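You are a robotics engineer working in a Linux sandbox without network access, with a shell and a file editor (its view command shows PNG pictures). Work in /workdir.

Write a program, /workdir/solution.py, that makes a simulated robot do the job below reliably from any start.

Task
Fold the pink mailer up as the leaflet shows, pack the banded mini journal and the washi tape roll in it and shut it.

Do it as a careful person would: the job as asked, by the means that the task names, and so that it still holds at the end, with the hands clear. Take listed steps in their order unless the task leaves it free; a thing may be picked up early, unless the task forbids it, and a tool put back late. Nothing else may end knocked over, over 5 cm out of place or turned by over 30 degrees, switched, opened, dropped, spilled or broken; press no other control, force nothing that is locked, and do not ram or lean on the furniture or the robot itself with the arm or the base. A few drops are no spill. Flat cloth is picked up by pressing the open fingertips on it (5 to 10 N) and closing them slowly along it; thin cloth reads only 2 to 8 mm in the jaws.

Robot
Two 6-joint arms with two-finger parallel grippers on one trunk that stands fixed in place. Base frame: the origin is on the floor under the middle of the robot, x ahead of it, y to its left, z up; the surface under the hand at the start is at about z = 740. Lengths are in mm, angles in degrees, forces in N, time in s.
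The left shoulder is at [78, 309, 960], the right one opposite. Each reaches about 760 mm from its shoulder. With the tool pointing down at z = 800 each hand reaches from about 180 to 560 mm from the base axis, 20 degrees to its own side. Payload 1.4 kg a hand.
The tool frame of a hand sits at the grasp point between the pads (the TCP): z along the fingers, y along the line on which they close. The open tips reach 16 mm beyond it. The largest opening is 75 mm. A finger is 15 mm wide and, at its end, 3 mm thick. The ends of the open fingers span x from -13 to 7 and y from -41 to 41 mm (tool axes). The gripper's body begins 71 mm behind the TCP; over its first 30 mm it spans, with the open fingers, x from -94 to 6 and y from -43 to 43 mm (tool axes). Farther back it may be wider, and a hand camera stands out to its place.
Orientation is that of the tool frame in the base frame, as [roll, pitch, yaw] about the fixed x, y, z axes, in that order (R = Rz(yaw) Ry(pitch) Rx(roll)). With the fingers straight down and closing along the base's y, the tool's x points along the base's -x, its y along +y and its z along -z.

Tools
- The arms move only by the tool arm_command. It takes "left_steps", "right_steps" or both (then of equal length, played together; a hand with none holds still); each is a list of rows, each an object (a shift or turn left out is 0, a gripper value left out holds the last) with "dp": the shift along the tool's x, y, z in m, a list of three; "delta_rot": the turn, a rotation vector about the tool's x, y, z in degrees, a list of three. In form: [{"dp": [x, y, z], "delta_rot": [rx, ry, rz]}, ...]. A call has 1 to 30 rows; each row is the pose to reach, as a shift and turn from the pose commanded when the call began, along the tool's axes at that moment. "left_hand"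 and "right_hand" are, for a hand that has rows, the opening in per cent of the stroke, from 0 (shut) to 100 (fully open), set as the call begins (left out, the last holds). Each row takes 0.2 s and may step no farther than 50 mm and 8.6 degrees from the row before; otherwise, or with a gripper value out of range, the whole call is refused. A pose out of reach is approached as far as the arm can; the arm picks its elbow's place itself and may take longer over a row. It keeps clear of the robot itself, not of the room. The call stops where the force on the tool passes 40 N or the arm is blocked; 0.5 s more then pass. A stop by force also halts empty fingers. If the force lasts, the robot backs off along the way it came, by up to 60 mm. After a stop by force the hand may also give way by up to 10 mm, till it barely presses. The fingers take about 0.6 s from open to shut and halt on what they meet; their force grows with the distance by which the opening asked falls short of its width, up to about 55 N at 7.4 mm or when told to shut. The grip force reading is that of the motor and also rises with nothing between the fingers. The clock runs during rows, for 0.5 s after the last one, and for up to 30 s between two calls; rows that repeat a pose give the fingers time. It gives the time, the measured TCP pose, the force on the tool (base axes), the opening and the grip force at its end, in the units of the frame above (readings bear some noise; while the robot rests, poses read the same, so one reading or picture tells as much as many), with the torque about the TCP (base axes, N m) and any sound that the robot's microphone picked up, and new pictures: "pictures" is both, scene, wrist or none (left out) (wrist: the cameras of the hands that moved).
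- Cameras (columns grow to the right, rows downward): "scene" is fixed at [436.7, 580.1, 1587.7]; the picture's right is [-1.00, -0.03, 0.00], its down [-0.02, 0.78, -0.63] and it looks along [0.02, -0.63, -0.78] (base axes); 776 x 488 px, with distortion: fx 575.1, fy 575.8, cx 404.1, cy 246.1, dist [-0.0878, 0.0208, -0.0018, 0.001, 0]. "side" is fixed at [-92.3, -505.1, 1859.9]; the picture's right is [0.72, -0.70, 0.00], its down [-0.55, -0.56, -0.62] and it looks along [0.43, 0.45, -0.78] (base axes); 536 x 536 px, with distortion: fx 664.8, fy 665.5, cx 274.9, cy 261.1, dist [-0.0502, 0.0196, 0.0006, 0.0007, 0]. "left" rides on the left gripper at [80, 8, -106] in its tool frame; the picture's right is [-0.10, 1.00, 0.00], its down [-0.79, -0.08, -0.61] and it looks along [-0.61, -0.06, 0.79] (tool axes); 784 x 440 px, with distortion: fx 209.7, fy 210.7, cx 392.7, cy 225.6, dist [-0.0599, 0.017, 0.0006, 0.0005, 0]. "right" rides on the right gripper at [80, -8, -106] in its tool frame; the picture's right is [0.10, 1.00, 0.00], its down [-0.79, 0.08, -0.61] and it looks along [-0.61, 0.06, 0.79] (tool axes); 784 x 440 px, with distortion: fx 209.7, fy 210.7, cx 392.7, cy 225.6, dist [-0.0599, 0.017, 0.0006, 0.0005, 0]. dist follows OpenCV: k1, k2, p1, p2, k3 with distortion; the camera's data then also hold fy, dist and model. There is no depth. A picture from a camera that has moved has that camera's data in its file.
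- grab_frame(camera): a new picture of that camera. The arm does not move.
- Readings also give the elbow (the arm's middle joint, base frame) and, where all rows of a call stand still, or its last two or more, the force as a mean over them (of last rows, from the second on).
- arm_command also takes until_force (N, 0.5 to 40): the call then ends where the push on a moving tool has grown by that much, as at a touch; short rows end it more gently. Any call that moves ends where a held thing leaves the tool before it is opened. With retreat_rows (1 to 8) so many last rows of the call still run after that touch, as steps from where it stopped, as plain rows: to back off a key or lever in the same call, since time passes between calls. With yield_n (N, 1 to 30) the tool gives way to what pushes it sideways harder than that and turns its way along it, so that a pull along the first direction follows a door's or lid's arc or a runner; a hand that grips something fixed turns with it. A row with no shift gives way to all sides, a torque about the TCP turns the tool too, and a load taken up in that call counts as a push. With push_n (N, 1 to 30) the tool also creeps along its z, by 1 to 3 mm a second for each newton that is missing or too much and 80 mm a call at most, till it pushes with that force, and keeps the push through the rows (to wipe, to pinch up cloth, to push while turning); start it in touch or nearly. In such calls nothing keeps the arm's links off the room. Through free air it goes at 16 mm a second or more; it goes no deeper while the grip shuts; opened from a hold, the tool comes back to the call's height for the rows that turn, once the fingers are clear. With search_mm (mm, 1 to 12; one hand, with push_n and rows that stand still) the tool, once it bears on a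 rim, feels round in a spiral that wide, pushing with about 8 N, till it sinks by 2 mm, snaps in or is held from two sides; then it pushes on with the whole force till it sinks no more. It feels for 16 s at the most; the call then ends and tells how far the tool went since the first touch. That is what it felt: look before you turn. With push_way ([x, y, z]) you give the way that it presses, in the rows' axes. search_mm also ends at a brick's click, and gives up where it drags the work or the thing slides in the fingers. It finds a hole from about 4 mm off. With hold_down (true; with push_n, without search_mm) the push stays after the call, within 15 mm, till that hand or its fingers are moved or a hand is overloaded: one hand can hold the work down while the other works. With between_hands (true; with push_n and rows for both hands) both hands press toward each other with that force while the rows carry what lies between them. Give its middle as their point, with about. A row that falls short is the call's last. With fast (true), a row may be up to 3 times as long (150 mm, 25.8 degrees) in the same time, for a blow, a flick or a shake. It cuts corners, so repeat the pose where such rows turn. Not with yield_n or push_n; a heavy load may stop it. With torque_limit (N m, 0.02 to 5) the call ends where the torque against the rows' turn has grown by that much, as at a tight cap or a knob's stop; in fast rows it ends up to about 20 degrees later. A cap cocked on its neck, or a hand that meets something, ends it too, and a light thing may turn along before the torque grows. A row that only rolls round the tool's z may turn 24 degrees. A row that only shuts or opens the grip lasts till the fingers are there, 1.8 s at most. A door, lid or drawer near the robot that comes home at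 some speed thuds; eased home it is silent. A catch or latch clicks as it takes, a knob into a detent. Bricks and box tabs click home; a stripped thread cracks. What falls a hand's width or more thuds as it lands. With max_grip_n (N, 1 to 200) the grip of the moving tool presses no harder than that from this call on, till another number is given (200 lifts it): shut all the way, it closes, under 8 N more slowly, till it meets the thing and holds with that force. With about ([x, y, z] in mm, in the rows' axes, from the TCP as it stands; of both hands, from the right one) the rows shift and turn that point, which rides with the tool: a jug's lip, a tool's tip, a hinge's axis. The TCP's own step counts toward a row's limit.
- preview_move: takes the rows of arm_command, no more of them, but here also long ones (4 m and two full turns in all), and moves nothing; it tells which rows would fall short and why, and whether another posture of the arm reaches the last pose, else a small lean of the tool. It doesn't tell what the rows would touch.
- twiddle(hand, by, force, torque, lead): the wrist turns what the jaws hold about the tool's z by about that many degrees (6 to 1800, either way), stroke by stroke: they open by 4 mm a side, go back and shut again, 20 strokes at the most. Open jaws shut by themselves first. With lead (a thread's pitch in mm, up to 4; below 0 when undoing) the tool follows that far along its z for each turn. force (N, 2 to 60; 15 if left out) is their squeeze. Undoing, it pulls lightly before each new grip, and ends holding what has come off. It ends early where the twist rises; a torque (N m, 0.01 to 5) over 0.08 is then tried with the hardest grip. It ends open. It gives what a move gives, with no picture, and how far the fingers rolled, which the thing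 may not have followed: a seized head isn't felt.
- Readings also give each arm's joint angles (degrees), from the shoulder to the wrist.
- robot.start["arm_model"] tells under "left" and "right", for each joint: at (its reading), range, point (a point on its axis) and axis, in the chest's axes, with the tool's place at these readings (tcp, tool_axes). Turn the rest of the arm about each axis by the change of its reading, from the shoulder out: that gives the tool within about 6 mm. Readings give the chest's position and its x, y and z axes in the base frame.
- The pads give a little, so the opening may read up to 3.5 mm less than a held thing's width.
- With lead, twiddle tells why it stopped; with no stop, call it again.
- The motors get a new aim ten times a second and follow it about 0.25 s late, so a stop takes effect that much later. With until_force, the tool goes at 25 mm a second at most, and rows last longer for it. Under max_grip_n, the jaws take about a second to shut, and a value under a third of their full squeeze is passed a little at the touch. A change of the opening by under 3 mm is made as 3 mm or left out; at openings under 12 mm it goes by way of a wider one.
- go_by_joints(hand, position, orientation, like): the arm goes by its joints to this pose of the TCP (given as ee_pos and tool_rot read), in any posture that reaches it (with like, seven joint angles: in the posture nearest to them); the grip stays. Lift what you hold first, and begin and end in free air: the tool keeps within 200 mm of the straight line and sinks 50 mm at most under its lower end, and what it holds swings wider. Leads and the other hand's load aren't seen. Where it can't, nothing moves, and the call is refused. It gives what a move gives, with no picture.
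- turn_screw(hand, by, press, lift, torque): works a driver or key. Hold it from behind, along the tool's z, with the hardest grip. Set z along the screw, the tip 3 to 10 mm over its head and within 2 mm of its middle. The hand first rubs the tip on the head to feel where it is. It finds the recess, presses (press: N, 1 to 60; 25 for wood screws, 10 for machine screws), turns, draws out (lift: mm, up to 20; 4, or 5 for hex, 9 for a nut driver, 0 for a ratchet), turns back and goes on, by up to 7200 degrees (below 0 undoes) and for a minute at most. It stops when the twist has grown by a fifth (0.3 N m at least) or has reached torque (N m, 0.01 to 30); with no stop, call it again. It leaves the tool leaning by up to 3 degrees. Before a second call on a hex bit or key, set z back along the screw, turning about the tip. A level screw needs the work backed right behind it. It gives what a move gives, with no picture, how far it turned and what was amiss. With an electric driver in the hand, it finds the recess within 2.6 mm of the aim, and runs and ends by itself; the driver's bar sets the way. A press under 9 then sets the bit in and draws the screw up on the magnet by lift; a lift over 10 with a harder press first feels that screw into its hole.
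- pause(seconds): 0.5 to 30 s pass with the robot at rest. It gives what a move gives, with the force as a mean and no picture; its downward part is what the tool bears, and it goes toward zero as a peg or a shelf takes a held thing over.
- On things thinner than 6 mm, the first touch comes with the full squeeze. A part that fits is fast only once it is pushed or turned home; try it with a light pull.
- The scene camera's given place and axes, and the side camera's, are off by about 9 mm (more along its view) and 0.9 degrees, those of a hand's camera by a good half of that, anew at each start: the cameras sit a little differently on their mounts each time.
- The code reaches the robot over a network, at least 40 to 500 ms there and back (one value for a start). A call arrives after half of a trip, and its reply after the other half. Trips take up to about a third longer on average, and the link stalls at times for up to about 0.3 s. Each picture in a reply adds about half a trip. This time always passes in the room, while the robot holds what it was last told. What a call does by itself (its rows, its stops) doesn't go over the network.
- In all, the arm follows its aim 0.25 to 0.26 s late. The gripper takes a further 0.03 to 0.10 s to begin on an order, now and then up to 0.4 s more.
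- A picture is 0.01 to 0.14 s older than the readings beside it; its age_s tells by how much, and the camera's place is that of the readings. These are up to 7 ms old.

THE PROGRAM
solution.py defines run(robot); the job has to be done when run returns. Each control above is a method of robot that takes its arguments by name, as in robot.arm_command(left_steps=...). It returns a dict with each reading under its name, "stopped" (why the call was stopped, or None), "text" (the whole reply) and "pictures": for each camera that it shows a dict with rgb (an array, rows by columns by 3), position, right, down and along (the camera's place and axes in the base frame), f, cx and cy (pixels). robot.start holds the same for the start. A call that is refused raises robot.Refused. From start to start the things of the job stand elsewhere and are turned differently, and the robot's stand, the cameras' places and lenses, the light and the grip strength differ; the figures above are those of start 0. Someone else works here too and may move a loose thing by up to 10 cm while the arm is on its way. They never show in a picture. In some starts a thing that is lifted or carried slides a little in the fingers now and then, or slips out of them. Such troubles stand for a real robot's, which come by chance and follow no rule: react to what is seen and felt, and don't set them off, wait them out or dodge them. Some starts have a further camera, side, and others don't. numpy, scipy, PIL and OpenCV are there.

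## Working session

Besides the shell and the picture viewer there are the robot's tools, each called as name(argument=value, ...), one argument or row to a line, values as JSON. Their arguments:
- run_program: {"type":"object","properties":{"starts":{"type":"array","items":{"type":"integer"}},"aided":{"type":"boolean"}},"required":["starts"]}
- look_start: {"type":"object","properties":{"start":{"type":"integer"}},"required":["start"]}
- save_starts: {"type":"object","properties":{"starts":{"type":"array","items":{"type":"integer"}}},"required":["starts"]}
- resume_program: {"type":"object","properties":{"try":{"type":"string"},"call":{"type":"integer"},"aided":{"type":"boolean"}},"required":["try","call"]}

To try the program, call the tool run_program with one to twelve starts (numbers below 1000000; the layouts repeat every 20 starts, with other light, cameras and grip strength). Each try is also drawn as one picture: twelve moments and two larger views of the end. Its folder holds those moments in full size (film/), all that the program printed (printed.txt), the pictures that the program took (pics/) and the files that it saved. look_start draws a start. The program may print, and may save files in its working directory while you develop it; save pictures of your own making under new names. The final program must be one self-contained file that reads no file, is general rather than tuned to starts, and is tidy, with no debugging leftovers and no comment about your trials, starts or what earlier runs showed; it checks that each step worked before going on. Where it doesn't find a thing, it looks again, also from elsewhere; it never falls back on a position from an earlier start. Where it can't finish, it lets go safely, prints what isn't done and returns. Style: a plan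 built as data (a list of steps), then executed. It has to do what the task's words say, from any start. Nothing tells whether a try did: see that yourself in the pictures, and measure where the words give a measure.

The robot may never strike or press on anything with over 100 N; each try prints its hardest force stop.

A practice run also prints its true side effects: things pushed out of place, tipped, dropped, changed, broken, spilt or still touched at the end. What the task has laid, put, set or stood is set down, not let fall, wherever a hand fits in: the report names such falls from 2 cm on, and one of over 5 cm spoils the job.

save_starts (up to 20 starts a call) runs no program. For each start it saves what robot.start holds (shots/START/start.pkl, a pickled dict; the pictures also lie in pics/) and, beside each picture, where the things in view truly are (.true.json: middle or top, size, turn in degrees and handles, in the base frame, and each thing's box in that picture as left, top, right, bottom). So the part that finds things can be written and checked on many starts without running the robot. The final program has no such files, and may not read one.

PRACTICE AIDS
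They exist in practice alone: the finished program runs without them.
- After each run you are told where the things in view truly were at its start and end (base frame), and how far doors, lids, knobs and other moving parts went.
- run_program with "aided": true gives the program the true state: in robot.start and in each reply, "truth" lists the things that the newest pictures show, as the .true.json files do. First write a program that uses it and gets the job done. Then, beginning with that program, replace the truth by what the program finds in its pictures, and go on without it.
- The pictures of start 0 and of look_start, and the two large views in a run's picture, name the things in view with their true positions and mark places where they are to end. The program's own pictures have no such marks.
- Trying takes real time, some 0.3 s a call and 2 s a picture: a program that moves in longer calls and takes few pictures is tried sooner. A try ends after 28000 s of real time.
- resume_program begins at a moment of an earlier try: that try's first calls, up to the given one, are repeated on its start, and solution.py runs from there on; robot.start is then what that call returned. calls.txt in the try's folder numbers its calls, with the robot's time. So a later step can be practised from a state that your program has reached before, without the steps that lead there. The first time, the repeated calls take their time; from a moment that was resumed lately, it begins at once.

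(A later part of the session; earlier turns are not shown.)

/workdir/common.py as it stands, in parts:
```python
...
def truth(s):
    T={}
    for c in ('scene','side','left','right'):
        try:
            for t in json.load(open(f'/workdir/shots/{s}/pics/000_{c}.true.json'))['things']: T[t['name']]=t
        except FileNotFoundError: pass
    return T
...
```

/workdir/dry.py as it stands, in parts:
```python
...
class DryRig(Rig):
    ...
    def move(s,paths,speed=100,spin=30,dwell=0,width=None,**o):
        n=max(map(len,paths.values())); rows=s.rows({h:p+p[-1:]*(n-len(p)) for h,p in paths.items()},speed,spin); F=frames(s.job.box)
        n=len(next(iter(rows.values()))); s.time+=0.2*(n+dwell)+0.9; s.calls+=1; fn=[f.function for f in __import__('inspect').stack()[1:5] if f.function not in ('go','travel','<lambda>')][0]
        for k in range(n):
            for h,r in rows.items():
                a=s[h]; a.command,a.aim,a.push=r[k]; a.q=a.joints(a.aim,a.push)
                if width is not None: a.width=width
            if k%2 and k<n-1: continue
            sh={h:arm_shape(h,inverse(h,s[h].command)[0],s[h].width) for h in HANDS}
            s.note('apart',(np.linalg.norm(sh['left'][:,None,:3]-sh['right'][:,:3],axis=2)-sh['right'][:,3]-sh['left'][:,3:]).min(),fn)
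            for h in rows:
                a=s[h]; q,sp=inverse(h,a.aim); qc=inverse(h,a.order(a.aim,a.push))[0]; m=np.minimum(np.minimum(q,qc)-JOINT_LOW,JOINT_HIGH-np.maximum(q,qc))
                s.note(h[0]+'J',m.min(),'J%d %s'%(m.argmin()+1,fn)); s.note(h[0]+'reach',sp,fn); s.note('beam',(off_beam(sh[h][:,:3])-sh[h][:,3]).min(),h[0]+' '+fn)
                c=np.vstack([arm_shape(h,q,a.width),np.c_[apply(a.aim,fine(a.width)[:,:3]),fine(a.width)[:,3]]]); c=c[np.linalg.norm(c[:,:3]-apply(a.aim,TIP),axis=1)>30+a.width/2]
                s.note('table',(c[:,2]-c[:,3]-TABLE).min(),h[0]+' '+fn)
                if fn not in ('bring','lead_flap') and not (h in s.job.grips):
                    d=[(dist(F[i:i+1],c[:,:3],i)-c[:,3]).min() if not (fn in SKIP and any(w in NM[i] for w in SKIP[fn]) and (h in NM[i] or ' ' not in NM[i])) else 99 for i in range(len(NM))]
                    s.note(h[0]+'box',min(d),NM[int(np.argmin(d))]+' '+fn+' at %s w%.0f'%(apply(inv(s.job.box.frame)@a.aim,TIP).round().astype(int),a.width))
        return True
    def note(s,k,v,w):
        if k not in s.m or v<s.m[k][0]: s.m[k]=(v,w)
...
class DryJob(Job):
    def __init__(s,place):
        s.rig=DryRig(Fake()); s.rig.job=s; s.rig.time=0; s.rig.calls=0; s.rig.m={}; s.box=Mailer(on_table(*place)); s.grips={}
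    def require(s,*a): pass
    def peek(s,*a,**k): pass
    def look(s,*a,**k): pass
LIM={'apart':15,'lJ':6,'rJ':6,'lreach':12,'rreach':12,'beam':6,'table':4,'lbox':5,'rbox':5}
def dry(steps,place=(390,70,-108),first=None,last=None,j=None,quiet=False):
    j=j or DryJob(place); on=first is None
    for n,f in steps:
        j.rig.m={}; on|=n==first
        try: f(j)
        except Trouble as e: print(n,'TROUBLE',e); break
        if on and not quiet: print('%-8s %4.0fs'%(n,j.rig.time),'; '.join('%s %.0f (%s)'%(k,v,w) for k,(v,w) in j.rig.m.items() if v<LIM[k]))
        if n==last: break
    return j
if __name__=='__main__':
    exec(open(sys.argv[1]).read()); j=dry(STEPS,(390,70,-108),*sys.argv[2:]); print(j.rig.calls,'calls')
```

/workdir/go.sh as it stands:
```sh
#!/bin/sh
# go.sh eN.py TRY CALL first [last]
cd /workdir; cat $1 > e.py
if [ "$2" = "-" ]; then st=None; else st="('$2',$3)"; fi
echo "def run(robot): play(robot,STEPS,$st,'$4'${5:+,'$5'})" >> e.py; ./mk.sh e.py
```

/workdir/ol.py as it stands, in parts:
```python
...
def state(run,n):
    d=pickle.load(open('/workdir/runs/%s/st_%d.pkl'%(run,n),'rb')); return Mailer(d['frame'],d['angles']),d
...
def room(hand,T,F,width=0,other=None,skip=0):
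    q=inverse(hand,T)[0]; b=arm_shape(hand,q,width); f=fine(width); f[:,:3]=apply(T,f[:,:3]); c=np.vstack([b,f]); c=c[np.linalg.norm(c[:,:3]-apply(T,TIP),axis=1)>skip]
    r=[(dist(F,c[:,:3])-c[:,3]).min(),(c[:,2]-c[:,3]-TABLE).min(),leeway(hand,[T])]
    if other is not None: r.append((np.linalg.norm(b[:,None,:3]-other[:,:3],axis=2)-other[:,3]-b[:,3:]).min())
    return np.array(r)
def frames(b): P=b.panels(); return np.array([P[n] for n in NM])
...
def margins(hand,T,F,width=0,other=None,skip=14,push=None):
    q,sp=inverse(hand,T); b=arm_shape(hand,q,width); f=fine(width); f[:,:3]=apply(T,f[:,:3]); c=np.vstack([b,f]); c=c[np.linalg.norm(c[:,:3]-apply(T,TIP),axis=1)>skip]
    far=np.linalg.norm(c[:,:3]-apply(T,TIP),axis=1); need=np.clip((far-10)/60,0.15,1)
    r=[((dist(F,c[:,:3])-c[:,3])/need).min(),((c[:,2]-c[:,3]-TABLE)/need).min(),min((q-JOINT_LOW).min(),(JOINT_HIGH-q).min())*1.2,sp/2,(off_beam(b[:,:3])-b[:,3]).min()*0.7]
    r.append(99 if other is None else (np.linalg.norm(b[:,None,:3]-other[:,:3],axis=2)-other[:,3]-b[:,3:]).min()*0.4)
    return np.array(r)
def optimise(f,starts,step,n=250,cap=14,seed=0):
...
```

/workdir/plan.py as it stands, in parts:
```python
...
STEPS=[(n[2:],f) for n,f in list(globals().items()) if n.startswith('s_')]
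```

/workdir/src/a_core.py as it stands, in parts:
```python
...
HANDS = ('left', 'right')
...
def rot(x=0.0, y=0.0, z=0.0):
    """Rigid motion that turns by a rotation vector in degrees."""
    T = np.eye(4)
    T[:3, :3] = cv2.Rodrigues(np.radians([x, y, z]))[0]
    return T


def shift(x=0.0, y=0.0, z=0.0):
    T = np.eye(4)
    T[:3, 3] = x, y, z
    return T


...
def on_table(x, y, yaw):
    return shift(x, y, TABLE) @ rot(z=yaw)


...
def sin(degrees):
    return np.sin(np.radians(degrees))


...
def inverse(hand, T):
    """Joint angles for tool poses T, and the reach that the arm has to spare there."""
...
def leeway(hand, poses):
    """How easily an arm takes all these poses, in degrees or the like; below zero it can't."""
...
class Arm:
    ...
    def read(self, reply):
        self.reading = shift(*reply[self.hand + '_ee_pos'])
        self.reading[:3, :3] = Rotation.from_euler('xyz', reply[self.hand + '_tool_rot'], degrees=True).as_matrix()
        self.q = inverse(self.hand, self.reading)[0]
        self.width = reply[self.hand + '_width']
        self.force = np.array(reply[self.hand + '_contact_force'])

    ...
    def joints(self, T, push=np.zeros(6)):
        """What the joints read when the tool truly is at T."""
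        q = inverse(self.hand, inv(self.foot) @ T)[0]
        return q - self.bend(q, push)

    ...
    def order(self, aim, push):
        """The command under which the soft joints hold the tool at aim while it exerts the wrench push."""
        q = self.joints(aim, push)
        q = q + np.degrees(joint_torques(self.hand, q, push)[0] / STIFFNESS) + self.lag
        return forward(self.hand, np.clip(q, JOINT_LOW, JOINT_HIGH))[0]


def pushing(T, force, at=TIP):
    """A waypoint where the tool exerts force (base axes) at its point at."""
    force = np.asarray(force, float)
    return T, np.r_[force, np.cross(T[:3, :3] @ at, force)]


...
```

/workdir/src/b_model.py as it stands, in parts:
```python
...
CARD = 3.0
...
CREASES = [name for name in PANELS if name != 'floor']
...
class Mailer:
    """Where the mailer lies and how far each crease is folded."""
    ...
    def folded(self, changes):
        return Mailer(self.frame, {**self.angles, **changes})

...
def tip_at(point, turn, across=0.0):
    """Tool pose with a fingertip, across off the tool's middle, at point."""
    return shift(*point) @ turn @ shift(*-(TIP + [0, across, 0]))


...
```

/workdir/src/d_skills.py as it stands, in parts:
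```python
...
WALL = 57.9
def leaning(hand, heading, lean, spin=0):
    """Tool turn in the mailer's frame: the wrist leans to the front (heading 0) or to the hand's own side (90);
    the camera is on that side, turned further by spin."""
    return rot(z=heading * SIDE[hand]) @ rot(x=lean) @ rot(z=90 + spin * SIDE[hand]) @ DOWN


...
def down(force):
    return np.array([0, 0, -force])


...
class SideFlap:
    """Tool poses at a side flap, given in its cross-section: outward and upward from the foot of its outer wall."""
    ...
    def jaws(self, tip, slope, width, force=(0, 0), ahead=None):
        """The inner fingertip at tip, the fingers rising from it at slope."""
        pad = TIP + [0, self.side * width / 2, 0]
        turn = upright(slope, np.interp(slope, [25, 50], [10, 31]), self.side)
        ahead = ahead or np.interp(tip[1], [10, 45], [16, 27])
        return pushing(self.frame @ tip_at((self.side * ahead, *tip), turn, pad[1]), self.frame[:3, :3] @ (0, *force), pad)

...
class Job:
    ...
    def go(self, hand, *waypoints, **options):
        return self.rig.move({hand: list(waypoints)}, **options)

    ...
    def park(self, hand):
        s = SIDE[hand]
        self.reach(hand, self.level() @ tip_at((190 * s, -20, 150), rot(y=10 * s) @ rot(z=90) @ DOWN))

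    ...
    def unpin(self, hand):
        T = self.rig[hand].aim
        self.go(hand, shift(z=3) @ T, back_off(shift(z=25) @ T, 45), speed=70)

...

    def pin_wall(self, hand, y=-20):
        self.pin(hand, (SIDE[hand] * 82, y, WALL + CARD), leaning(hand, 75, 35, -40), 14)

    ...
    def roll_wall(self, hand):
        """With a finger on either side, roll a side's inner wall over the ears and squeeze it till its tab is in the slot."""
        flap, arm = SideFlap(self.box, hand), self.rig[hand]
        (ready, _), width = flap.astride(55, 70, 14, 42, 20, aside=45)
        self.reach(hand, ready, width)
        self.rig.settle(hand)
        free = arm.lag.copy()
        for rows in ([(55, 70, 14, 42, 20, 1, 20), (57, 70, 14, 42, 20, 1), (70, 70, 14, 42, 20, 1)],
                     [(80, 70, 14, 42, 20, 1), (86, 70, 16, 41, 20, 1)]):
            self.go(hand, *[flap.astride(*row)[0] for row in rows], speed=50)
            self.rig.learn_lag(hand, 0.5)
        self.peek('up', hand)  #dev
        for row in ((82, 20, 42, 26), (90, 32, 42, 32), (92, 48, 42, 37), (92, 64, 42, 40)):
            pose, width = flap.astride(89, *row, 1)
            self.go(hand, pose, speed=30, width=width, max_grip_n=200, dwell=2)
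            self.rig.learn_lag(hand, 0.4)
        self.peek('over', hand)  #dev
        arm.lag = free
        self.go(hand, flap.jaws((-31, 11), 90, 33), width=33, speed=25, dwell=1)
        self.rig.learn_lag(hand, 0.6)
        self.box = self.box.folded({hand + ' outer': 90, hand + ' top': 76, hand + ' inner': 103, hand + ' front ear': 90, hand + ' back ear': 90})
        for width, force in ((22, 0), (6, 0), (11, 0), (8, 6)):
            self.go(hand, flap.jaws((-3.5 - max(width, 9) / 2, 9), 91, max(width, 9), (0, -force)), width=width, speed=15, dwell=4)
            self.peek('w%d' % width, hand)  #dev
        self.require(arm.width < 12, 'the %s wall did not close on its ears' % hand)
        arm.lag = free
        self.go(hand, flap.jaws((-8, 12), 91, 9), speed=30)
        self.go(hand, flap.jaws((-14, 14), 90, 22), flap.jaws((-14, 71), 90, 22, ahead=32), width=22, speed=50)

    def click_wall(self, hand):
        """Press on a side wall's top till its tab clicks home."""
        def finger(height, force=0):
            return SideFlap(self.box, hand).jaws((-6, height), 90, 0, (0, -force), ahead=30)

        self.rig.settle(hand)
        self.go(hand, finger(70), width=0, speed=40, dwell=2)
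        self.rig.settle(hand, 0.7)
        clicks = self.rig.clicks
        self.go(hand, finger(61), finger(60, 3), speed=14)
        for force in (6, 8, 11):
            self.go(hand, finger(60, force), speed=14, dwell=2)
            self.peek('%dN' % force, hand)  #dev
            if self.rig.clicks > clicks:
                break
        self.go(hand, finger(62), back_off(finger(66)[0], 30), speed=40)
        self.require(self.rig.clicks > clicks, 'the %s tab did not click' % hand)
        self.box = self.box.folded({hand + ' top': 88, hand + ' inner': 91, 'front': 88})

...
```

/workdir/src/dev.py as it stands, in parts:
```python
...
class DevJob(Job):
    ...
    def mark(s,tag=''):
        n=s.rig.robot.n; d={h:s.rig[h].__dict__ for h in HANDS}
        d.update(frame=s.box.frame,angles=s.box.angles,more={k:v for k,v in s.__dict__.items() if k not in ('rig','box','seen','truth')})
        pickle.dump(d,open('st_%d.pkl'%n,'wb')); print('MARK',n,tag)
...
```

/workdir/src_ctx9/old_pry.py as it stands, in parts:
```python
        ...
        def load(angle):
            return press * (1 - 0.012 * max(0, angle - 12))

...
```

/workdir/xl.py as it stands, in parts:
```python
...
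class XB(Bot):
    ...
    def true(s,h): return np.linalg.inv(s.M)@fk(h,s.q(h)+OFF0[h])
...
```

```bash
cd /workdir
python3 - <<'E'
s=open('dry.py').read()
s=s.replace("            s.note('apart'","            s.trace.append((s.job.box,sh,{h:s[h].aim for h in rows}))\n            s.note('apart'")
s=s.replace("s.rig.m={}; s.box","s.rig.m={}; s.rig.trace=[]; s.box")
s=s.replace("        j.rig.m={}; on|=n==first","        j.rig.m={}; on|=n==first\n        if not on: j.rig.trace=[]")
s=s.replace("if __name__=='__main__':\n    exec(open(sys.argv[1]).read()); j=dry(STEPS,(390,70,-108),*sys.argv[2:]); print(j.rig.calls,'calls')",
'''def from_state(run,n):
    box,d=state(run,n); j=DryJob((0,0,0)); j.box=box; j.__dict__.update(d['more'])
    for h in HANDS:
        a=j.rig[h]; a.aim,a.push,a.width=d[h]['aim'],d[h]['push'],d[h]['width']; a.q=a.joints(a.aim,a.push); a.command=a.order(a.aim,a.push)
    return j
def part(steps,first,last=None):
    N=[n for n,_ in steps]; return steps[N.index(first):N.index(last)+1 if last else None]
if __name__=='__main__':
    exec(open(sys.argv[1]).read())
    if len(sys.argv)>2 and '_start' in sys.argv[2]: j=dry(part(STEPS,*sys.argv[4:]),j=from_state(sys.argv[2],int(sys.argv[3])))
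    else: j=dry(STEPS,(390,70,-108),*sys.argv[2:])
    print(j.rig.calls,'calls')''')
open('dry.py','w').write(s)
E
cat > o6.py <<'E'
__name__='x'; exec(open('/workdir/dry.py').read()); exec(open('/workdir/plan.py').read())
j=from_state('101_start0',293); j.unpin('right'); j.park('right'); j.rig.trace=[]; dry(part(STEPS,'roll2','click2'),j=j,first='roll2')
ob=np.vstack([t[1]['left'] for t in j.rig.trace[::4]])[::2]; B=j.box; F=frames(B)
def f(x):
    T=B.frame@tip_at((84,x[3],WALL+CARD),leaning('right',*x[:3])); C=j.rig['right'].order(*pushing(T,down(14)))
    return np.r_[margins('right',T,F,0,ob),margins('right',shift(z=45)@T,F,0,ob),np.minimum(margins('right',C,F,0,ob),[99,99,99,99,99,99])*[0,0,1,1,1,1]+[99,99,0,0,0,0]]-abs(x[3])/20-max(0,x[1]-35)/5
optimise(f,[(75,35,0,-10),(60,30,20,-10),(40,30,-40,0),(90,35,40,-10)],np.array([10,5,14,5]),200)
E
time python3 o6.py
```

```text
roll2      34s lbox 0 (left wing roll_wall at [-84 -27  58] w57)
click2     45s 
  15.3 [ 67  45   7 -20] [37.  79.7 52.7 96.  29.  27.2]
  15.3 [ 67  42  25 -24] [50.3 91.3 54.  96.3 36.6 24.7]
  15.3 [ 47  29 -93 -14] [24.6 90.  24.4 97.4 25.7 39.8]
  15.3 [ 90  35  40 -10] [32.4 98.5 56.8 86.8 44.5 31.7]
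real	0m16.203s
user	0m14.132s
sys	0m2.115s
```

```bash
cd /workdir && sed -i 's/def pin_wall(self, hand, y=-20):/def pin_wall(self, hand, y=-12):/; s/self.pin(hand, (SIDE\[hand\] \* 82, y, WALL + CARD), leaning(hand, 75, 35, -40), 14)/self.pin(hand, (SIDE[hand] * 84, y, WALL + CARD), leaning(hand, 85, 35, 35), 14)/' src/d_skills.py && python3 dry.py plan.py 101_start0 293 hold4 click2 && ./go.sh plan.py 101_start0 293 hold4 click2
```

```text
hold4      11s 
roll2      38s lbox 0 (left wing roll_wall at [-84 -27  58] w57)
click2     49s 
24 calls
```

resume_program(
  try="101_start0",
  call=293,
  aided=true,
)

```text
start 0: the program crashed; ended at 682 s after 45 calls; force stops 0; side effects: mailer right roll is still touched; picture: runs/102_start0/film.png
truly, at the start (base frame, mm): pink mailer middle [390.0, 70.0, 741.0], turned -108.0 degrees; banded mini journal middle [508.0, -229.0, 752.0], turned -5.0 degrees; pink mailer inside top [394.0, 69.0, 743.0], turned -108.0 degrees; washi tape roll middle [495.0, -323.0, 752.0], turned 171.0 degrees; order board middle [503.0, -269.0, 742.0], turned -9.0 degrees; pink mailer right inner wall middle [333.0, -102.0, 741.0], turned to -0.0 degrees (shut 90.0, open 0.0); pink mailer right wall top middle [343.0, -72.0, 741.0], turned to -0.0 degrees (shut 90.0, open 0.0); pink mailer right back ear middle [431.0, -57.0, 741.0], turned to 0.0 degrees (shut 90.0, open 0.0); pink mailer right outer wall middle [353.0, -42.0, 741.0], turned to -0.0 degrees (shut 90.0, open 0.0); pink mailer right lid wing middle [511.0, -73.0, 741.0], turned to 0.0 degrees (shut 90.0, open 0.0); pink mailer right front ear middle [281.0, -7.0, 741.0], turned to -0.0 degrees (shut 90.0, open 0.0); pink mailer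 left front ear middle [349.0, 197.0, 741.0], turned to -0.0 degrees (shut 90.0, open 0.0); pink mailer back wall middle [467.0, 45.0, 741.0], turned to -0.0 degrees (shut 90.0, open 0.0); pink mailer left inner wall middle [447.0, 242.0, 741.0], turned to -0.0 degrees (shut 90.0, open 0.0); pink mailer lid middle [542.0, 20.0, 741.0], turned to -0.0 degrees (shut 90.0, open 0.0); pink mailer left wall top middle [437.0, 212.0, 741.0], turned to -0.0 degrees (shut 90.0, open 0.0)
truly, at the end (base frame, mm): pink mailer middle [383.0, 120.0, 741.0], turned -98.0 degrees; banded mini journal middle [508.0, -229.0, 752.0], turned -5.0 degrees; pink mailer inside top [387.0, 119.0, 743.0], turned -98.0 degrees; washi tape roll middle [495.0, -323.0, 752.0], turned 171.0 degrees; pink mailer right wall top middle [371.0, 36.0, 799.0], turned to 94.9 degrees (shut 90.0, open 0.0); pink mailer right front ear middle [341.0, 40.0, 770.0], turned to 89.5 degrees (shut 90.0, open 0.0); pink mailer right outer wall middle [370.0, 32.0, 771.0], turned to 89.7 degrees (shut 90.0, open 0.0); pink mailer right inner wall middle [371.0, 39.0, 771.0], turned to 84.5 degrees (shut 90.0, open 0.0); pink mailer right back ear middle [400.0, 31.0, 770.0], turned to 89.5 degrees (shut 90.0, open 0.0); pink mailer left wall top middle [396.0, 204.0, 801.0], turned to 70.2 degrees (shut 90.0, open 0.0); pink mailer right lid wing middle [419.0, 15.0, 850.0], turned to -1.1 degrees (shut 90.0, open 0.0); pink mailer left front ear middle [366.0, 208.0, 770.0], turned to 89.5 degrees (shut 90.0, open 0.0); pink mailer left inner wall middle [395.0, 200.0, 774.0], turned to 107.0 degrees (shut 90.0, open 0.0); pink mailer left outer wall middle [396.0, 207.0, 771.0], turned to 89.7 degrees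 (shut 90.0, open 0.0); pink mailer left lid wing middle [447.0, 210.0, 850.0], turned to -0.1 degrees (shut 90.0, open 0.0); pink mailer front wall middle [332.0, 127.0, 770.0], turned to 88.5 degrees (shut 90.0, open 0.0)
truly, parts that move: pink mailer right inner wall turns from 90 (shut) to 0 (open) degrees: -0 at the start, -0 to 97 on the way, 84.5 at the end; pink mailer right wall top turns from 90 (shut) to 0 (open) degrees: -0 at the start, -0 to 94.9 on the way, 94.9 at the end; pink mailer right back ear turns from 90 (shut) to 0 (open) degrees: 0 at the start, 0 to 89.6 on the way, 89.5 at the end; pink mailer right outer wall turns from 90 (shut) to 0 (open) degrees: -0 at the start, -0 to 90.1 on the way, 89.7 at the end; pink mailer right lid wing turns from 90 (shut) to 0 (open) degrees: 0 at the start, -1.3 to 0 on the way, -1.1 at the end; pink mailer right front ear turns from 90 (shut) to 0 (open) degrees: -0 at the start, -0 to 89.6 on the way, 89.5 at the end; pink mailer left front ear turns from 90 (shut) to 0 (open) degrees: -0 at the start, -7.8 to 141.4 on the way, 89.5 at the end; pink mailer back wall turns from 90 (shut) to 0 (open) degrees: -0 at the start, -0 to 89.3 on the way, 89.3 at the end
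296 look 
300 pinned rt=95 ri=84 | err [-1.4 -0.3  0.1] F [-3.4  0.2 13.5] w 0.0
301 look rt=95 ri=84
MARK 301 hold4
    [383 122 -98   0   1  -2] front=88 back=89 lid=4 lfe=84 lbe=86 lo=49 lt=49 li=10 rfe=89 rbe=89 ro=90 rt=95 ri=84
307 up lfe=89 lbe=89 lo=87 lt=71 li=15 | err [ 2.4 -3.3 -2.3] F [-1.   0.3  0.6] w 56.8
312 over lfe=90 lbe=90 lo=90 lt=99 li=53 moved [ 1  0 -2  0 -1  0] | err [ 1.1 -0.6  2.2] F [ 0.3 -2.1  2.8] w 26.4
315 w22 lt=84 li=81 moved [ 1  0 -2  0 -1  0] | err [ 5.4 -0.9 -0.7] F [ 1.3 -0.3  4.2] w 22.3
317 w6 lt=69 li=111 moved [ 2  1 -1  0 -1 -1] | err [ 1.5  0.3 -0.2] F [-0.5 -0.4  2.8] w 8.7
319 w11 lt=70 li=108 moved [ 2  1 -1  0 -1 -1] | err [ 2.1  0.2 -0.2] F [-0.9 -1.5  2.5] w 11.3
321 w8 lt=70 li=110 moved [ 2  1 -1  0 -1 -1] | err [ 1.8  1.2 -0.2] F [0.8 1.5 6.5] w 9.3
324 look lt=70 li=109 moved [ 2  1 -1  0 -1 -1]
MARK 324 roll2
    [383 120 -99   0   0  -3] front=88 back=89 lid=4 lfe=90 lbe=90 lo=90 lt=70 li=109 rfe=90 rbe=90 ro=90 rt=95 ri=85
333 6N | err [ 1.7 -0.4  1.4] F [-1.2  0.2  5.8] w 0.0
335 8N | err [1.7 0.  1.4] F [0.4 0.6 8.1] w 0.0
337 11N | err [1.8 0.3 1.2] F [ 0.1  0.4 12.1] w 0.0
Traceback (most recent call last):
  File "solution.py", line 1091, in run
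    def run(robot): play(robot,STEPS,('101_start0',293),'hold4','click2')
                    ~~~~^^^^^^^^^^^^^^^^^^^^^^^^^^^^^^^^^^^^^^^^^^^^^^^^^
  File "solution.py", line 1045, in play
    f(j); j.look(); j.mark(n); j.show()
    ~^^^
  File "solution.py", line 1074, in s_click2
    def s_click2(j): j.click_wall('left')
                     ~~~~~~~~~~~~^^^^^^^^
  File "solution.py", line 862, in click_wall
    self.require(self.rig.clicks > clicks, 'the %s tab did not click' % hand)
    ~~~~~~~~~~~~^^^^^^^^^^^^^^^^^^^^^^^^^^^^^^^^^^^^^^^^^^^^^^^^^^^^^^^^^^^^^
  File "solution.py", line 567, in require
    raise Trouble(complaint)
<run_path>.Trouble: the left tab did not click
```

```bash
cd /workdir && python3 - <<'E'
s=open('src/d_skills.py').read()
a=s.index("        for width, force in ((22, 0), (6, 0)"); b=s.index("    def click_wall")
s=s[:a]+'''        self.go(hand, flap.jaws((-14.5, 12), 91, 22), width=22, speed=15, dwell=2)
        self.peek('w22', hand)  #dev
        self.rig[hand].lag = free
        self.mark('w22')  #dev
        self.seat_tab(hand)

    def seat_tab(self, hand, slope=100, squeeze=9):
        """Pinch the foot of a rolled wall over its slot and stroke it down."""
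        flap, arm, ALL = SideFlap(self.box, hand), self.rig[hand], [hand + ' outer', hand + ' top', hand + ' inner']
        width = 9.5 + 45 * sin(slope - 90)
        self.go(hand, flap.jaws((-8, 14), slope, width), speed=15, dwell=1)
        self.peek('tilt', hand, all=ALL)  #dev
        self.go(hand, flap.jaws((-8, 14), slope, width, (0, -2)), width=0, max_grip_n=squeeze, speed=15, dwell=6)
        self.peek('shut', hand, all=ALL)  #dev
        for force in (6, 10, 14):
            self.go(hand, flap.jaws((-8, 10), slope, width, (0, -force)), speed=15, dwell=1)
            self.peek('slide %d' % force, hand, all=ALL)  #dev
        self.go(hand, flap.jaws((-8, 12), slope, width), speed=30)
        self.go(hand, flap.jaws((-14, 14), 92, 22), flap.jaws((-14, 71), 90, 22, ahead=32), width=22, max_grip_n=200, speed=50)

'''+s[b:]
open('src/d_skills.py','w').write(s)
s=open('dry.py').read()
s=s.replace("    def look(s,*a,**k): pass","    def look(s,*a,**k): pass\n    def mark(s,*a): pass")
open('dry.py','w').write(s)
E
python3 dry.py plan.py 102_start0 301 roll2 click2 && ./go.sh plan.py 102_start0 301 roll2 click2
```

```text
roll2      29s lbox -8 (left top seat_tab at [-89 -16  13] w0)
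click2     40s 
22 calls
```

resume_program(
  try="102_start0",
  call=301,
  aided=true,
)

```text
start 0: the program crashed; ended at 684 s after 39 calls; force stops 0; side effects: mailer right roll is still touched; picture: runs/103_start0/film.png
truly, at the start (base frame, mm): pink mailer middle [390.0, 70.0, 741.0], turned -108.0 degrees; banded mini journal middle [508.0, -229.0, 752.0], turned -5.0 degrees; pink mailer inside top [394.0, 69.0, 743.0], turned -108.0 degrees; washi tape roll middle [495.0, -323.0, 752.0], turned 171.0 degrees; order board middle [503.0, -269.0, 742.0], turned -9.0 degrees; pink mailer right inner wall middle [333.0, -102.0, 741.0], turned to -0.0 degrees (shut 90.0, open 0.0); pink mailer right wall top middle [343.0, -72.0, 741.0], turned to -0.0 degrees (shut 90.0, open 0.0); pink mailer right back ear middle [431.0, -57.0, 741.0], turned to 0.0 degrees (shut 90.0, open 0.0); pink mailer right outer wall middle [353.0, -42.0, 741.0], turned to -0.0 degrees (shut 90.0, open 0.0); pink mailer right lid wing middle [511.0, -73.0, 741.0], turned to 0.0 degrees (shut 90.0, open 0.0); pink mailer right front ear middle [281.0, -7.0, 741.0], turned to -0.0 degrees (shut 90.0, open 0.0); pink mailer left front ear middle [349.0, 197.0, 741.0], turned to -0.0 degrees (shut 90.0, open 0.0); pink mailer back wall middle [467.0, 45.0, 741.0], turned to -0.0 degrees (shut 90.0, open 0.0); pink mailer left inner wall middle [447.0, 242.0, 741.0], turned to -0.0 degrees (shut 90.0, open 0.0); pink mailer lid middle [542.0, 20.0, 741.0], turned to -0.0 degrees (shut 90.0, open 0.0); pink mailer left wall top middle [437.0, 212.0, 741.0], turned to -0.0 degrees (shut 90.0, open 0.0)
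truly, at the end (base frame, mm): pink mailer middle [383.0, 120.0, 741.0], turned -98.0 degrees; banded mini journal middle [508.0, -229.0, 752.0], turned -5.0 degrees; pink mailer inside top [387.0, 120.0, 743.0], turned -98.0 degrees; washi tape roll middle [495.0, -323.0, 752.0], turned 171.0 degrees; pink mailer right wall top middle [371.0, 36.0, 799.0], turned to 95.1 degrees (shut 90.0, open 0.0); pink mailer right outer wall middle [370.0, 32.0, 771.0], turned to 89.6 degrees (shut 90.0, open 0.0); pink mailer right inner wall middle [371.0, 40.0, 771.0], turned to 84.2 degrees (shut 90.0, open 0.0); pink mailer right back ear middle [400.0, 32.0, 769.0], turned to 89.4 degrees (shut 90.0, open 0.0); pink mailer left wall top middle [395.0, 204.0, 800.0], turned to 88.6 degrees (shut 90.0, open 0.0); pink mailer right lid wing middle [418.0, 16.0, 850.0], turned to -1.1 degrees (shut 90.0, open 0.0); pink mailer left front ear middle [366.0, 208.0, 769.0], turned to 89.4 degrees (shut 90.0, open 0.0); pink mailer left inner wall middle [394.0, 201.0, 771.0], turned to 90.7 degrees (shut 90.0, open 0.0); pink mailer left outer wall middle [395.0, 208.0, 771.0], turned to 89.5 degrees (shut 90.0, open 0.0); pink mailer left lid wing middle [445.0, 210.0, 850.0], turned to -0.1 degrees (shut 90.0, open 0.0); pink mailer front wall middle [331.0, 127.0, 770.0], turned to 89.4 degrees (shut 90.0, open 0.0); pink mailer left back ear middle [424.0, 200.0, 769.0], turned to 89.4 degrees (shut 90.0, open 0.0)
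truly, parts that move: pink mailer right inner wall turns from 90 (shut) to 0 (open) degrees: -0 at the start, -0 to 97 on the way, 84.2 at the end; pink mailer right wall top turns from 90 (shut) to 0 (open) degrees: -0 at the start, -0 to 95.1 on the way, 95.1 at the end; pink mailer right back ear turns from 90 (shut) to 0 (open) degrees: 0 at the start, 0 to 90 on the way, 89.4 at the end; pink mailer right outer wall turns from 90 (shut) to 0 (open) degrees: -0 at the start, -0 to 90.4 on the way, 89.6 at the end; pink mailer right lid wing turns from 90 (shut) to 0 (open) degrees: 0 at the start, -1.2 to 0 on the way, -1.1 at the end; pink mailer right front ear turns from 90 (shut) to 0 (open) degrees: -0 at the start, -0 to 90 on the way, 89.4 at the end; pink mailer left front ear turns from 90 (shut) to 0 (open) degrees: -0 at the start, -0 to 90 on the way, 89.4 at the end; pink mailer back wall turns from 90 (shut) to 0 (open) degrees: -0 at the start, -0 to 89.4 on the way, 89.4 at the end
305 up lfe=89 lo=87 lt=72 li=15 | err [ 2.3 -2.1 -2.4] F [-1.3  0.8  0.2] w 56.8
310 over lfe=90 lo=90 lt=99 li=54 moved [ 1  0 -2  0 -1  0] | err [ 1.1 -0.1  0.4] F [-0.3 -3.4  0.9] w 26.4
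313 w22 lt=86 li=79 moved [ 1  0 -2  0 -1  0] | err [ 5.6  0.6 -3.1] F [ 0.8 -0.5  1.8] w 22.6
MARK 313 w22
315 tilt lo=90 lt=75 li=94 moved [2 0 0 0 0 0] | err [ 8.6  2.  -3.1] F [-0.5 -0.7  2.4] w 22.6
317 shut lo=90 lt=73 li=107 moved [ 2  0 -1  0 -1  0] | err [ 3.6  0.6 -5.2] F [-1.6  0.5  4.2] w 14.8
319 slide 6 lo=90 lt=73 li=107 moved [ 2  0 -2  0 -1  0] | err [ 3.5  0.1 -1.6] F [-1.  -2.2 10.2] w 14.8
321 slide 10 lo=90 lt=74 li=106 moved [ 2  0 -2  0 -1  0] | err [ 4.4  0.4 -2.1] F [-0.4 -1.2 12.5] w 14.8
322 !! heard: click
323 slide 14 lo=90 lt=80 li=101 moved [ 2  0 -1  0 -1  0] | err [ 4.7 -0.1 -3.2] F [-0.1 -0.8 14.6] w 14.8
326 look lt=80 li=99 moved [ 2  0 -1  0 -1  0]
MARK 326 roll2
    [383 120 -98   0   0  -3] front=89 back=89 lid=4 lfe=89 lbe=90 lo=90 lt=80 li=99 rfe=89 rbe=89 ro=90 rt=95 ri=84
335 6N | err [ 1.  -0.6  0.4] F [-1.   1.3  6.8] w 0.0
337 8N | err [ 1.  -0.4  0.4] F [0.3 1.3 7.9] w 0.0
339 11N lt=88 li=91 | err [ 1.2 -0.4 -0.2] F [-0.2  0.1  8.6] w 0.0
Traceback (most recent call last):
  File "solution.py", line 1103, in run
    def run(robot): play(robot,STEPS,('102_start0',301),'roll2','click2')
                    ~~~~^^^^^^^^^^^^^^^^^^^^^^^^^^^^^^^^^^^^^^^^^^^^^^^^^
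  File "solution.py", line 1057, in play
    f(j); j.look(); j.mark(n); j.show()
    ~^^^
  File "solution.py", line 1086, in s_click2
    def s_click2(j): j.click_wall('left')
                     ~~~~~~~~~~~~^^^^^^^^
  File "solution.py", line 874, in click_wall
    self.require(self.rig.clicks > clicks, 'the %s tab did not click' % hand)
    ~~~~~~~~~~~~^^^^^^^^^^^^^^^^^^^^^^^^^^^^^^^^^^^^^^^^^^^^^^^^^^^^^^^^^^^^^
  File "solution.py", line 567, in require
    raise Trouble(complaint)
<run_path>.Trouble: the left tab did not click
```

```bash
cd /workdir
cat common.py | head -30; cat > o7.py <<'E'
exec(open('/workdir/ol.py').read())
import json,glob
for s in range(20):
    t={}
    for f in glob.glob('shots/%d/pics/*.true.json'%s):
        d=json.load(open(f)); d=d.get('things',d) if isinstance(d,dict) else d
        t.update({x['name']:x for x in d})
    out=[]
    for n,turns in (('banded mini journal',(0,180)),('washi tape roll',range(0,360,15))):
        if n not in t: out.append(n+' unseen'); continue
        a=t[n]; F=shift(z=4)@on_table(*a['centre'][:2],a['yaw']+90)
        grip=tip_at((0,-12,4),leaning('right',0,29))
        sc=[(leeway('right',[shift(z=z)@F@rot(z=k)@grip for z in (0,50)]),k) for k in turns]
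        out.append('%s %4.0f best %3.0f'%(np.round(a['centre'][:2]),a['yaw'],max(sc)[0]))
    b=t.get('order board'); print(s,' | '.join(out),'| board',b and (np.round(b['centre'][:2]),round(b['yaw'])), t['banded mini journal'].get('size') if s==0 else '')
E
python3 o7.py
```

```text
import json,pickle,numpy as np,cv2
def truth(s):
    T={}
    for c in ('scene','side','left','right'):
        try:
            for t in json.load(open(f'/workdir/shots/{s}/pics/000_{c}.true.json'))['things']: T[t['name']]=t
        except FileNotFoundError: pass
    return T
def start(s): return pickle.load(open(f'/workdir/shots/{s}/start.pkl','rb'))
def project(p,P):
    P=np.asarray(P,float); d=P-np.asarray(p['position'])
    z=d@np.asarray(p['along']); x=d@np.asarray(p['right'])/z; y=d@np.asarray(p['down'])/z
    k1,k2,p1,p2,k3=p['dist']; r2=x*x+y*y; g=1+k1*r2+k2*r2*r2+k3*r2**3
    xd=x*g+2*p1*x*y+p2*(r2+2*x*x); yd=y*g+p1*(r2+2*y*y)+2*p2*x*y
    return np.stack([p['f']*xd+p['cx'],p['fy']*yd+p['cy']],-1)
0 [ 508. -229.]   -5 best  57 | [ 495. -323.]  171 best  63 | board (array([ 503., -269.]), -9) [53.0, 74.0, 16.0]
1 [ 391. -109.]   63 best  45 | [ 473. -158.] -121 best  66 | board None 
2 [ 221. -142.]   58 best  -6 | [ 298. -198.] -126 best  26 | board None 
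3 [ 346. -327.]  100 best  33 | [ 440. -317.]  -84 best  54 | board (array([ 386., -323.]), 96) 
4 [ 354. -211.]    8 best   6 | [ 361. -305.] -176 best  39 | board None 
5 [ 369. -140.]  -81 best  39 | [ 275. -148.]   95 best  19 | board None 
6 [ 289. -144.]  150 best  -6 | [342. -66.]  -34 best  41 | board None 
7 [ 488. -197.]  176 best  50 | [ 501. -103.]   -8 best  64 | board None 
8 [ 370. -188.]  176 best  11 | [383. -94.]   -8 best  53 | board (array([ 376., -148.]), 172) 
9 [ 383. -154.]  143 best  25 | [445. -81.]  -41 best  63 | board None 
10 [519. -88.]   65 best  45 | [ 603. -133.] -119 best  26 | board None 
11 [ 411. -214.]  -72 best  23 | [ 319. -238.]  104 best  31 | board (array([ 373., -224.]), -76) 
12 [ 343. -159.]  146 best  10 | [400. -84.]  -38 best  59 | board None 
13 [ 378. -201.]  -91 best  38 | [ 283. -193.]   85 best  21 | board (array([ 338., -198.]), -95) 
14 [ 505. -134.]  132 best  39 | [580. -75.]  -52 best  27 | board (array([ 536., -109.]), 128) 
15 [347. -95.]  -21 best   7 | [ 307. -181.]  155 best  30 | board (array([ 331., -131.]), -25) 
16 [ 411. -140.] -138 best  37 | [353. -65.]   38 best  45 | board (array([ 386., -109.]), -142) 
17 [ 385. -198.] -177 best  16 | [ 386. -103.]   -1 best  56 | board (array([ 385., -158.]), 179) 
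18 [ 419. -138.]  116 best  21 | [ 507. -102.]  -68 best  63 | board (array([ 456., -123.]), 112) 
19 [219. -68.]   83 best  -1 | [312. -86.] -101 best  31 | board (array([258., -75.]), 79) 
```

```bash
cd /workdir && cat > o7.py <<'E'
exec(open('/workdir/ol.py').read())
from common import truth
for s in (2,4,6,8,12,15,17,19):
    a=truth(s)['banded mini journal']; F=shift(z=4)@on_table(*a['centre'][:2],a['yaw']+90); o=[]
    for k in (0,180):
        o.append([round(leeway('right',[shift(z=z)@F@rot(z=k)@tip_at((0,-8,4),leaning('right',0,l)) for z in (0,40)])) for l in (29,22,15,8,0)])
    k=(0,180)[int(np.argmax([max(x) for x in o]))]
    print(s,a['centre'],a['yaw'],o,inverse('right',F@rot(z=k)@tip_at((0,-8,4),leaning('right',0,29)))[0])
TR={n:90 for n in CREASES if n not in ('lid','flap','left wing','right wing')}; TR.update(front=89,back=89,lid=4)
for place in ((380,120,-97),(380,200,-88)):
  B=Mailer(on_table(*place)).folded(TR); F=frames(B)
  for x,w in ((32,48),(-26,59)):
    for l in (22,26,29,33):
        print(place,x,l,[ (y,np.min([room('right',B.frame@tip_at((x,y-max(0,z-20)*0.25,z),leaning('right',0,l)),F,w,skip=12) for z in (7,20,40,60,85)],0)[[0,2]].round().astype(int).tolist()) for y in (-28,-22,-16,-10)])
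E
python3 o7.py
```

```text
2 [221.0, -142.0, 752.0] 58.0 [[-52, -51, -49, -47, -45], [-6, -6, -6, -6, -5]] [ 40.5   2.1 165.4 -15.4  81.6 -15.4]
4 [354.0, -211.0, 752.0] 8.0 [[-55, -54, -54, -53, -52], [7, 11, 15, 20, 26]] [ 18.6  15.8 147.2 -11.6  95.1   9.3]
6 [289.0, -144.0, 752.0] 150.0 [[-6, -5, -2, 2, 8], [-10, -5, 0, 5, 6]] [ 44.6  18.1 140.3  13.3 117.9  72.6]
8 [370.0, -188.0, 752.0] 176.0 [[12, 16, 20, 25, 31], [-44, -41, -39, -37, -35]] [ 24.1  19.9 140.   -6.  103.2  25. ]
12 [343.0, -159.0, 752.0] 146.0 [[11, 14, 18, 22, 27], [-13, -8, -3, 1, 6]] [ 35.3  23.1 132.4  13.4 117.   66.6]
15 [347.0, -95.0, 752.0] -21.0 [[-16, -11, -7, -3, 1], [8, 11, 15, 19, 25]] [ 43.1  27.8 124.7  14.  115.9  61. ]
17 [385.0, -198.0, 752.0] -177.0 [[17, 21, 25, 30, 36], [-51, -50, -48, -47, -46]] [ 20.   21.  138.6  -7.6  98.1  14.9]
19 [219.0, -68.0, 752.0] 83.0 [[-41, -39, -36, -33, -30], [-1, -1, 0, 0, 1]] [ 49.8  12.8 150.8  -8.5  74.6 -29.8]
(380, 120, -97) 32 22 [(-28, [-1, 8]), (-22, [-7, 10]), (-16, [-9, 12]), (-10, [-10, 14])]
(380, 120, -97) 32 26 [(-28, [-2, 5]), (-22, [-1, 7]), (-16, [-7, 9]), (-10, [-9, 11])]
(380, 120, -97) 32 29 [(-28, [-4, 3]), (-22, [2, 5]), (-16, [-2, 7]), (-10, [-8, 9])]
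(380, 120, -97) 32 33 [(-28, [-8, 1]), (-22, [-2, 3]), (-16, [3, 5]), (-10, [-2, 7])]
(380, 120, -97) -26 22 [(-28, [-1, 5]), (-22, [-7, 4]), (-16, [-9, 3]), (-10, [-10, 2])]
(380, 120, -97) -26 26 [(-28, [-2, 8]), (-22, [-1, 7]), (-16, [-7, 6]), (-10, [-9, 5])]
(380, 120, -97) -26 29 [(-28, [-4, 5]), (-22, [2, 7]), (-16, [-2, 9]), (-10, [-8, 8])]
(380, 120, -97) -26 33 [(-28, [-8, 3]), (-22, [-2, 5]), (-16, [3, 7]), (-10, [-2, 9])]
(380, 200, -88) 32 22 [(-28, [-1, 2]), (-22, [-7, 1]), (-16, [-9, -1]), (-10, [-10, -2])]
(380, 200, -88) 32 26 [(-28, [-2, 7]), (-22, [-1, 5]), (-16, [-7, 4]), (-10, [-9, 3])]
(380, 200, -88) 32 29 [(-28, [-4, 4]), (-22, [2, 6]), (-16, [-2, 8]), (-10, [-8, 6])]
(380, 200, -88) 32 33 [(-28, [-8, 2]), (-22, [-2, 4]), (-16, [3, 6]), (-10, [-2, 8])]
(380, 200, -88) -26 22 [(-28, [-8, -23]), (-22, [-6, -24]), (-16, [-9, -26]), (-10, [-8, -27])]
(380, 200, -88) -26 26 [(-28, [-8, -19]), (-22, [-7, -20]), (-16, [-8, -21]), (-10, [-6, -23])]
(380, 200, -88) -26 29 [(-28, [-7, -16]), (-22, [-6, -17]), (-16, [-7, -18]), (-10, [-3, -19])]
(380, 200, -88) -26 33 [(-28, [-7, -12]), (-22, [-7, -13]), (-16, [-6, -14]), (-10, [-2, -15])]
```

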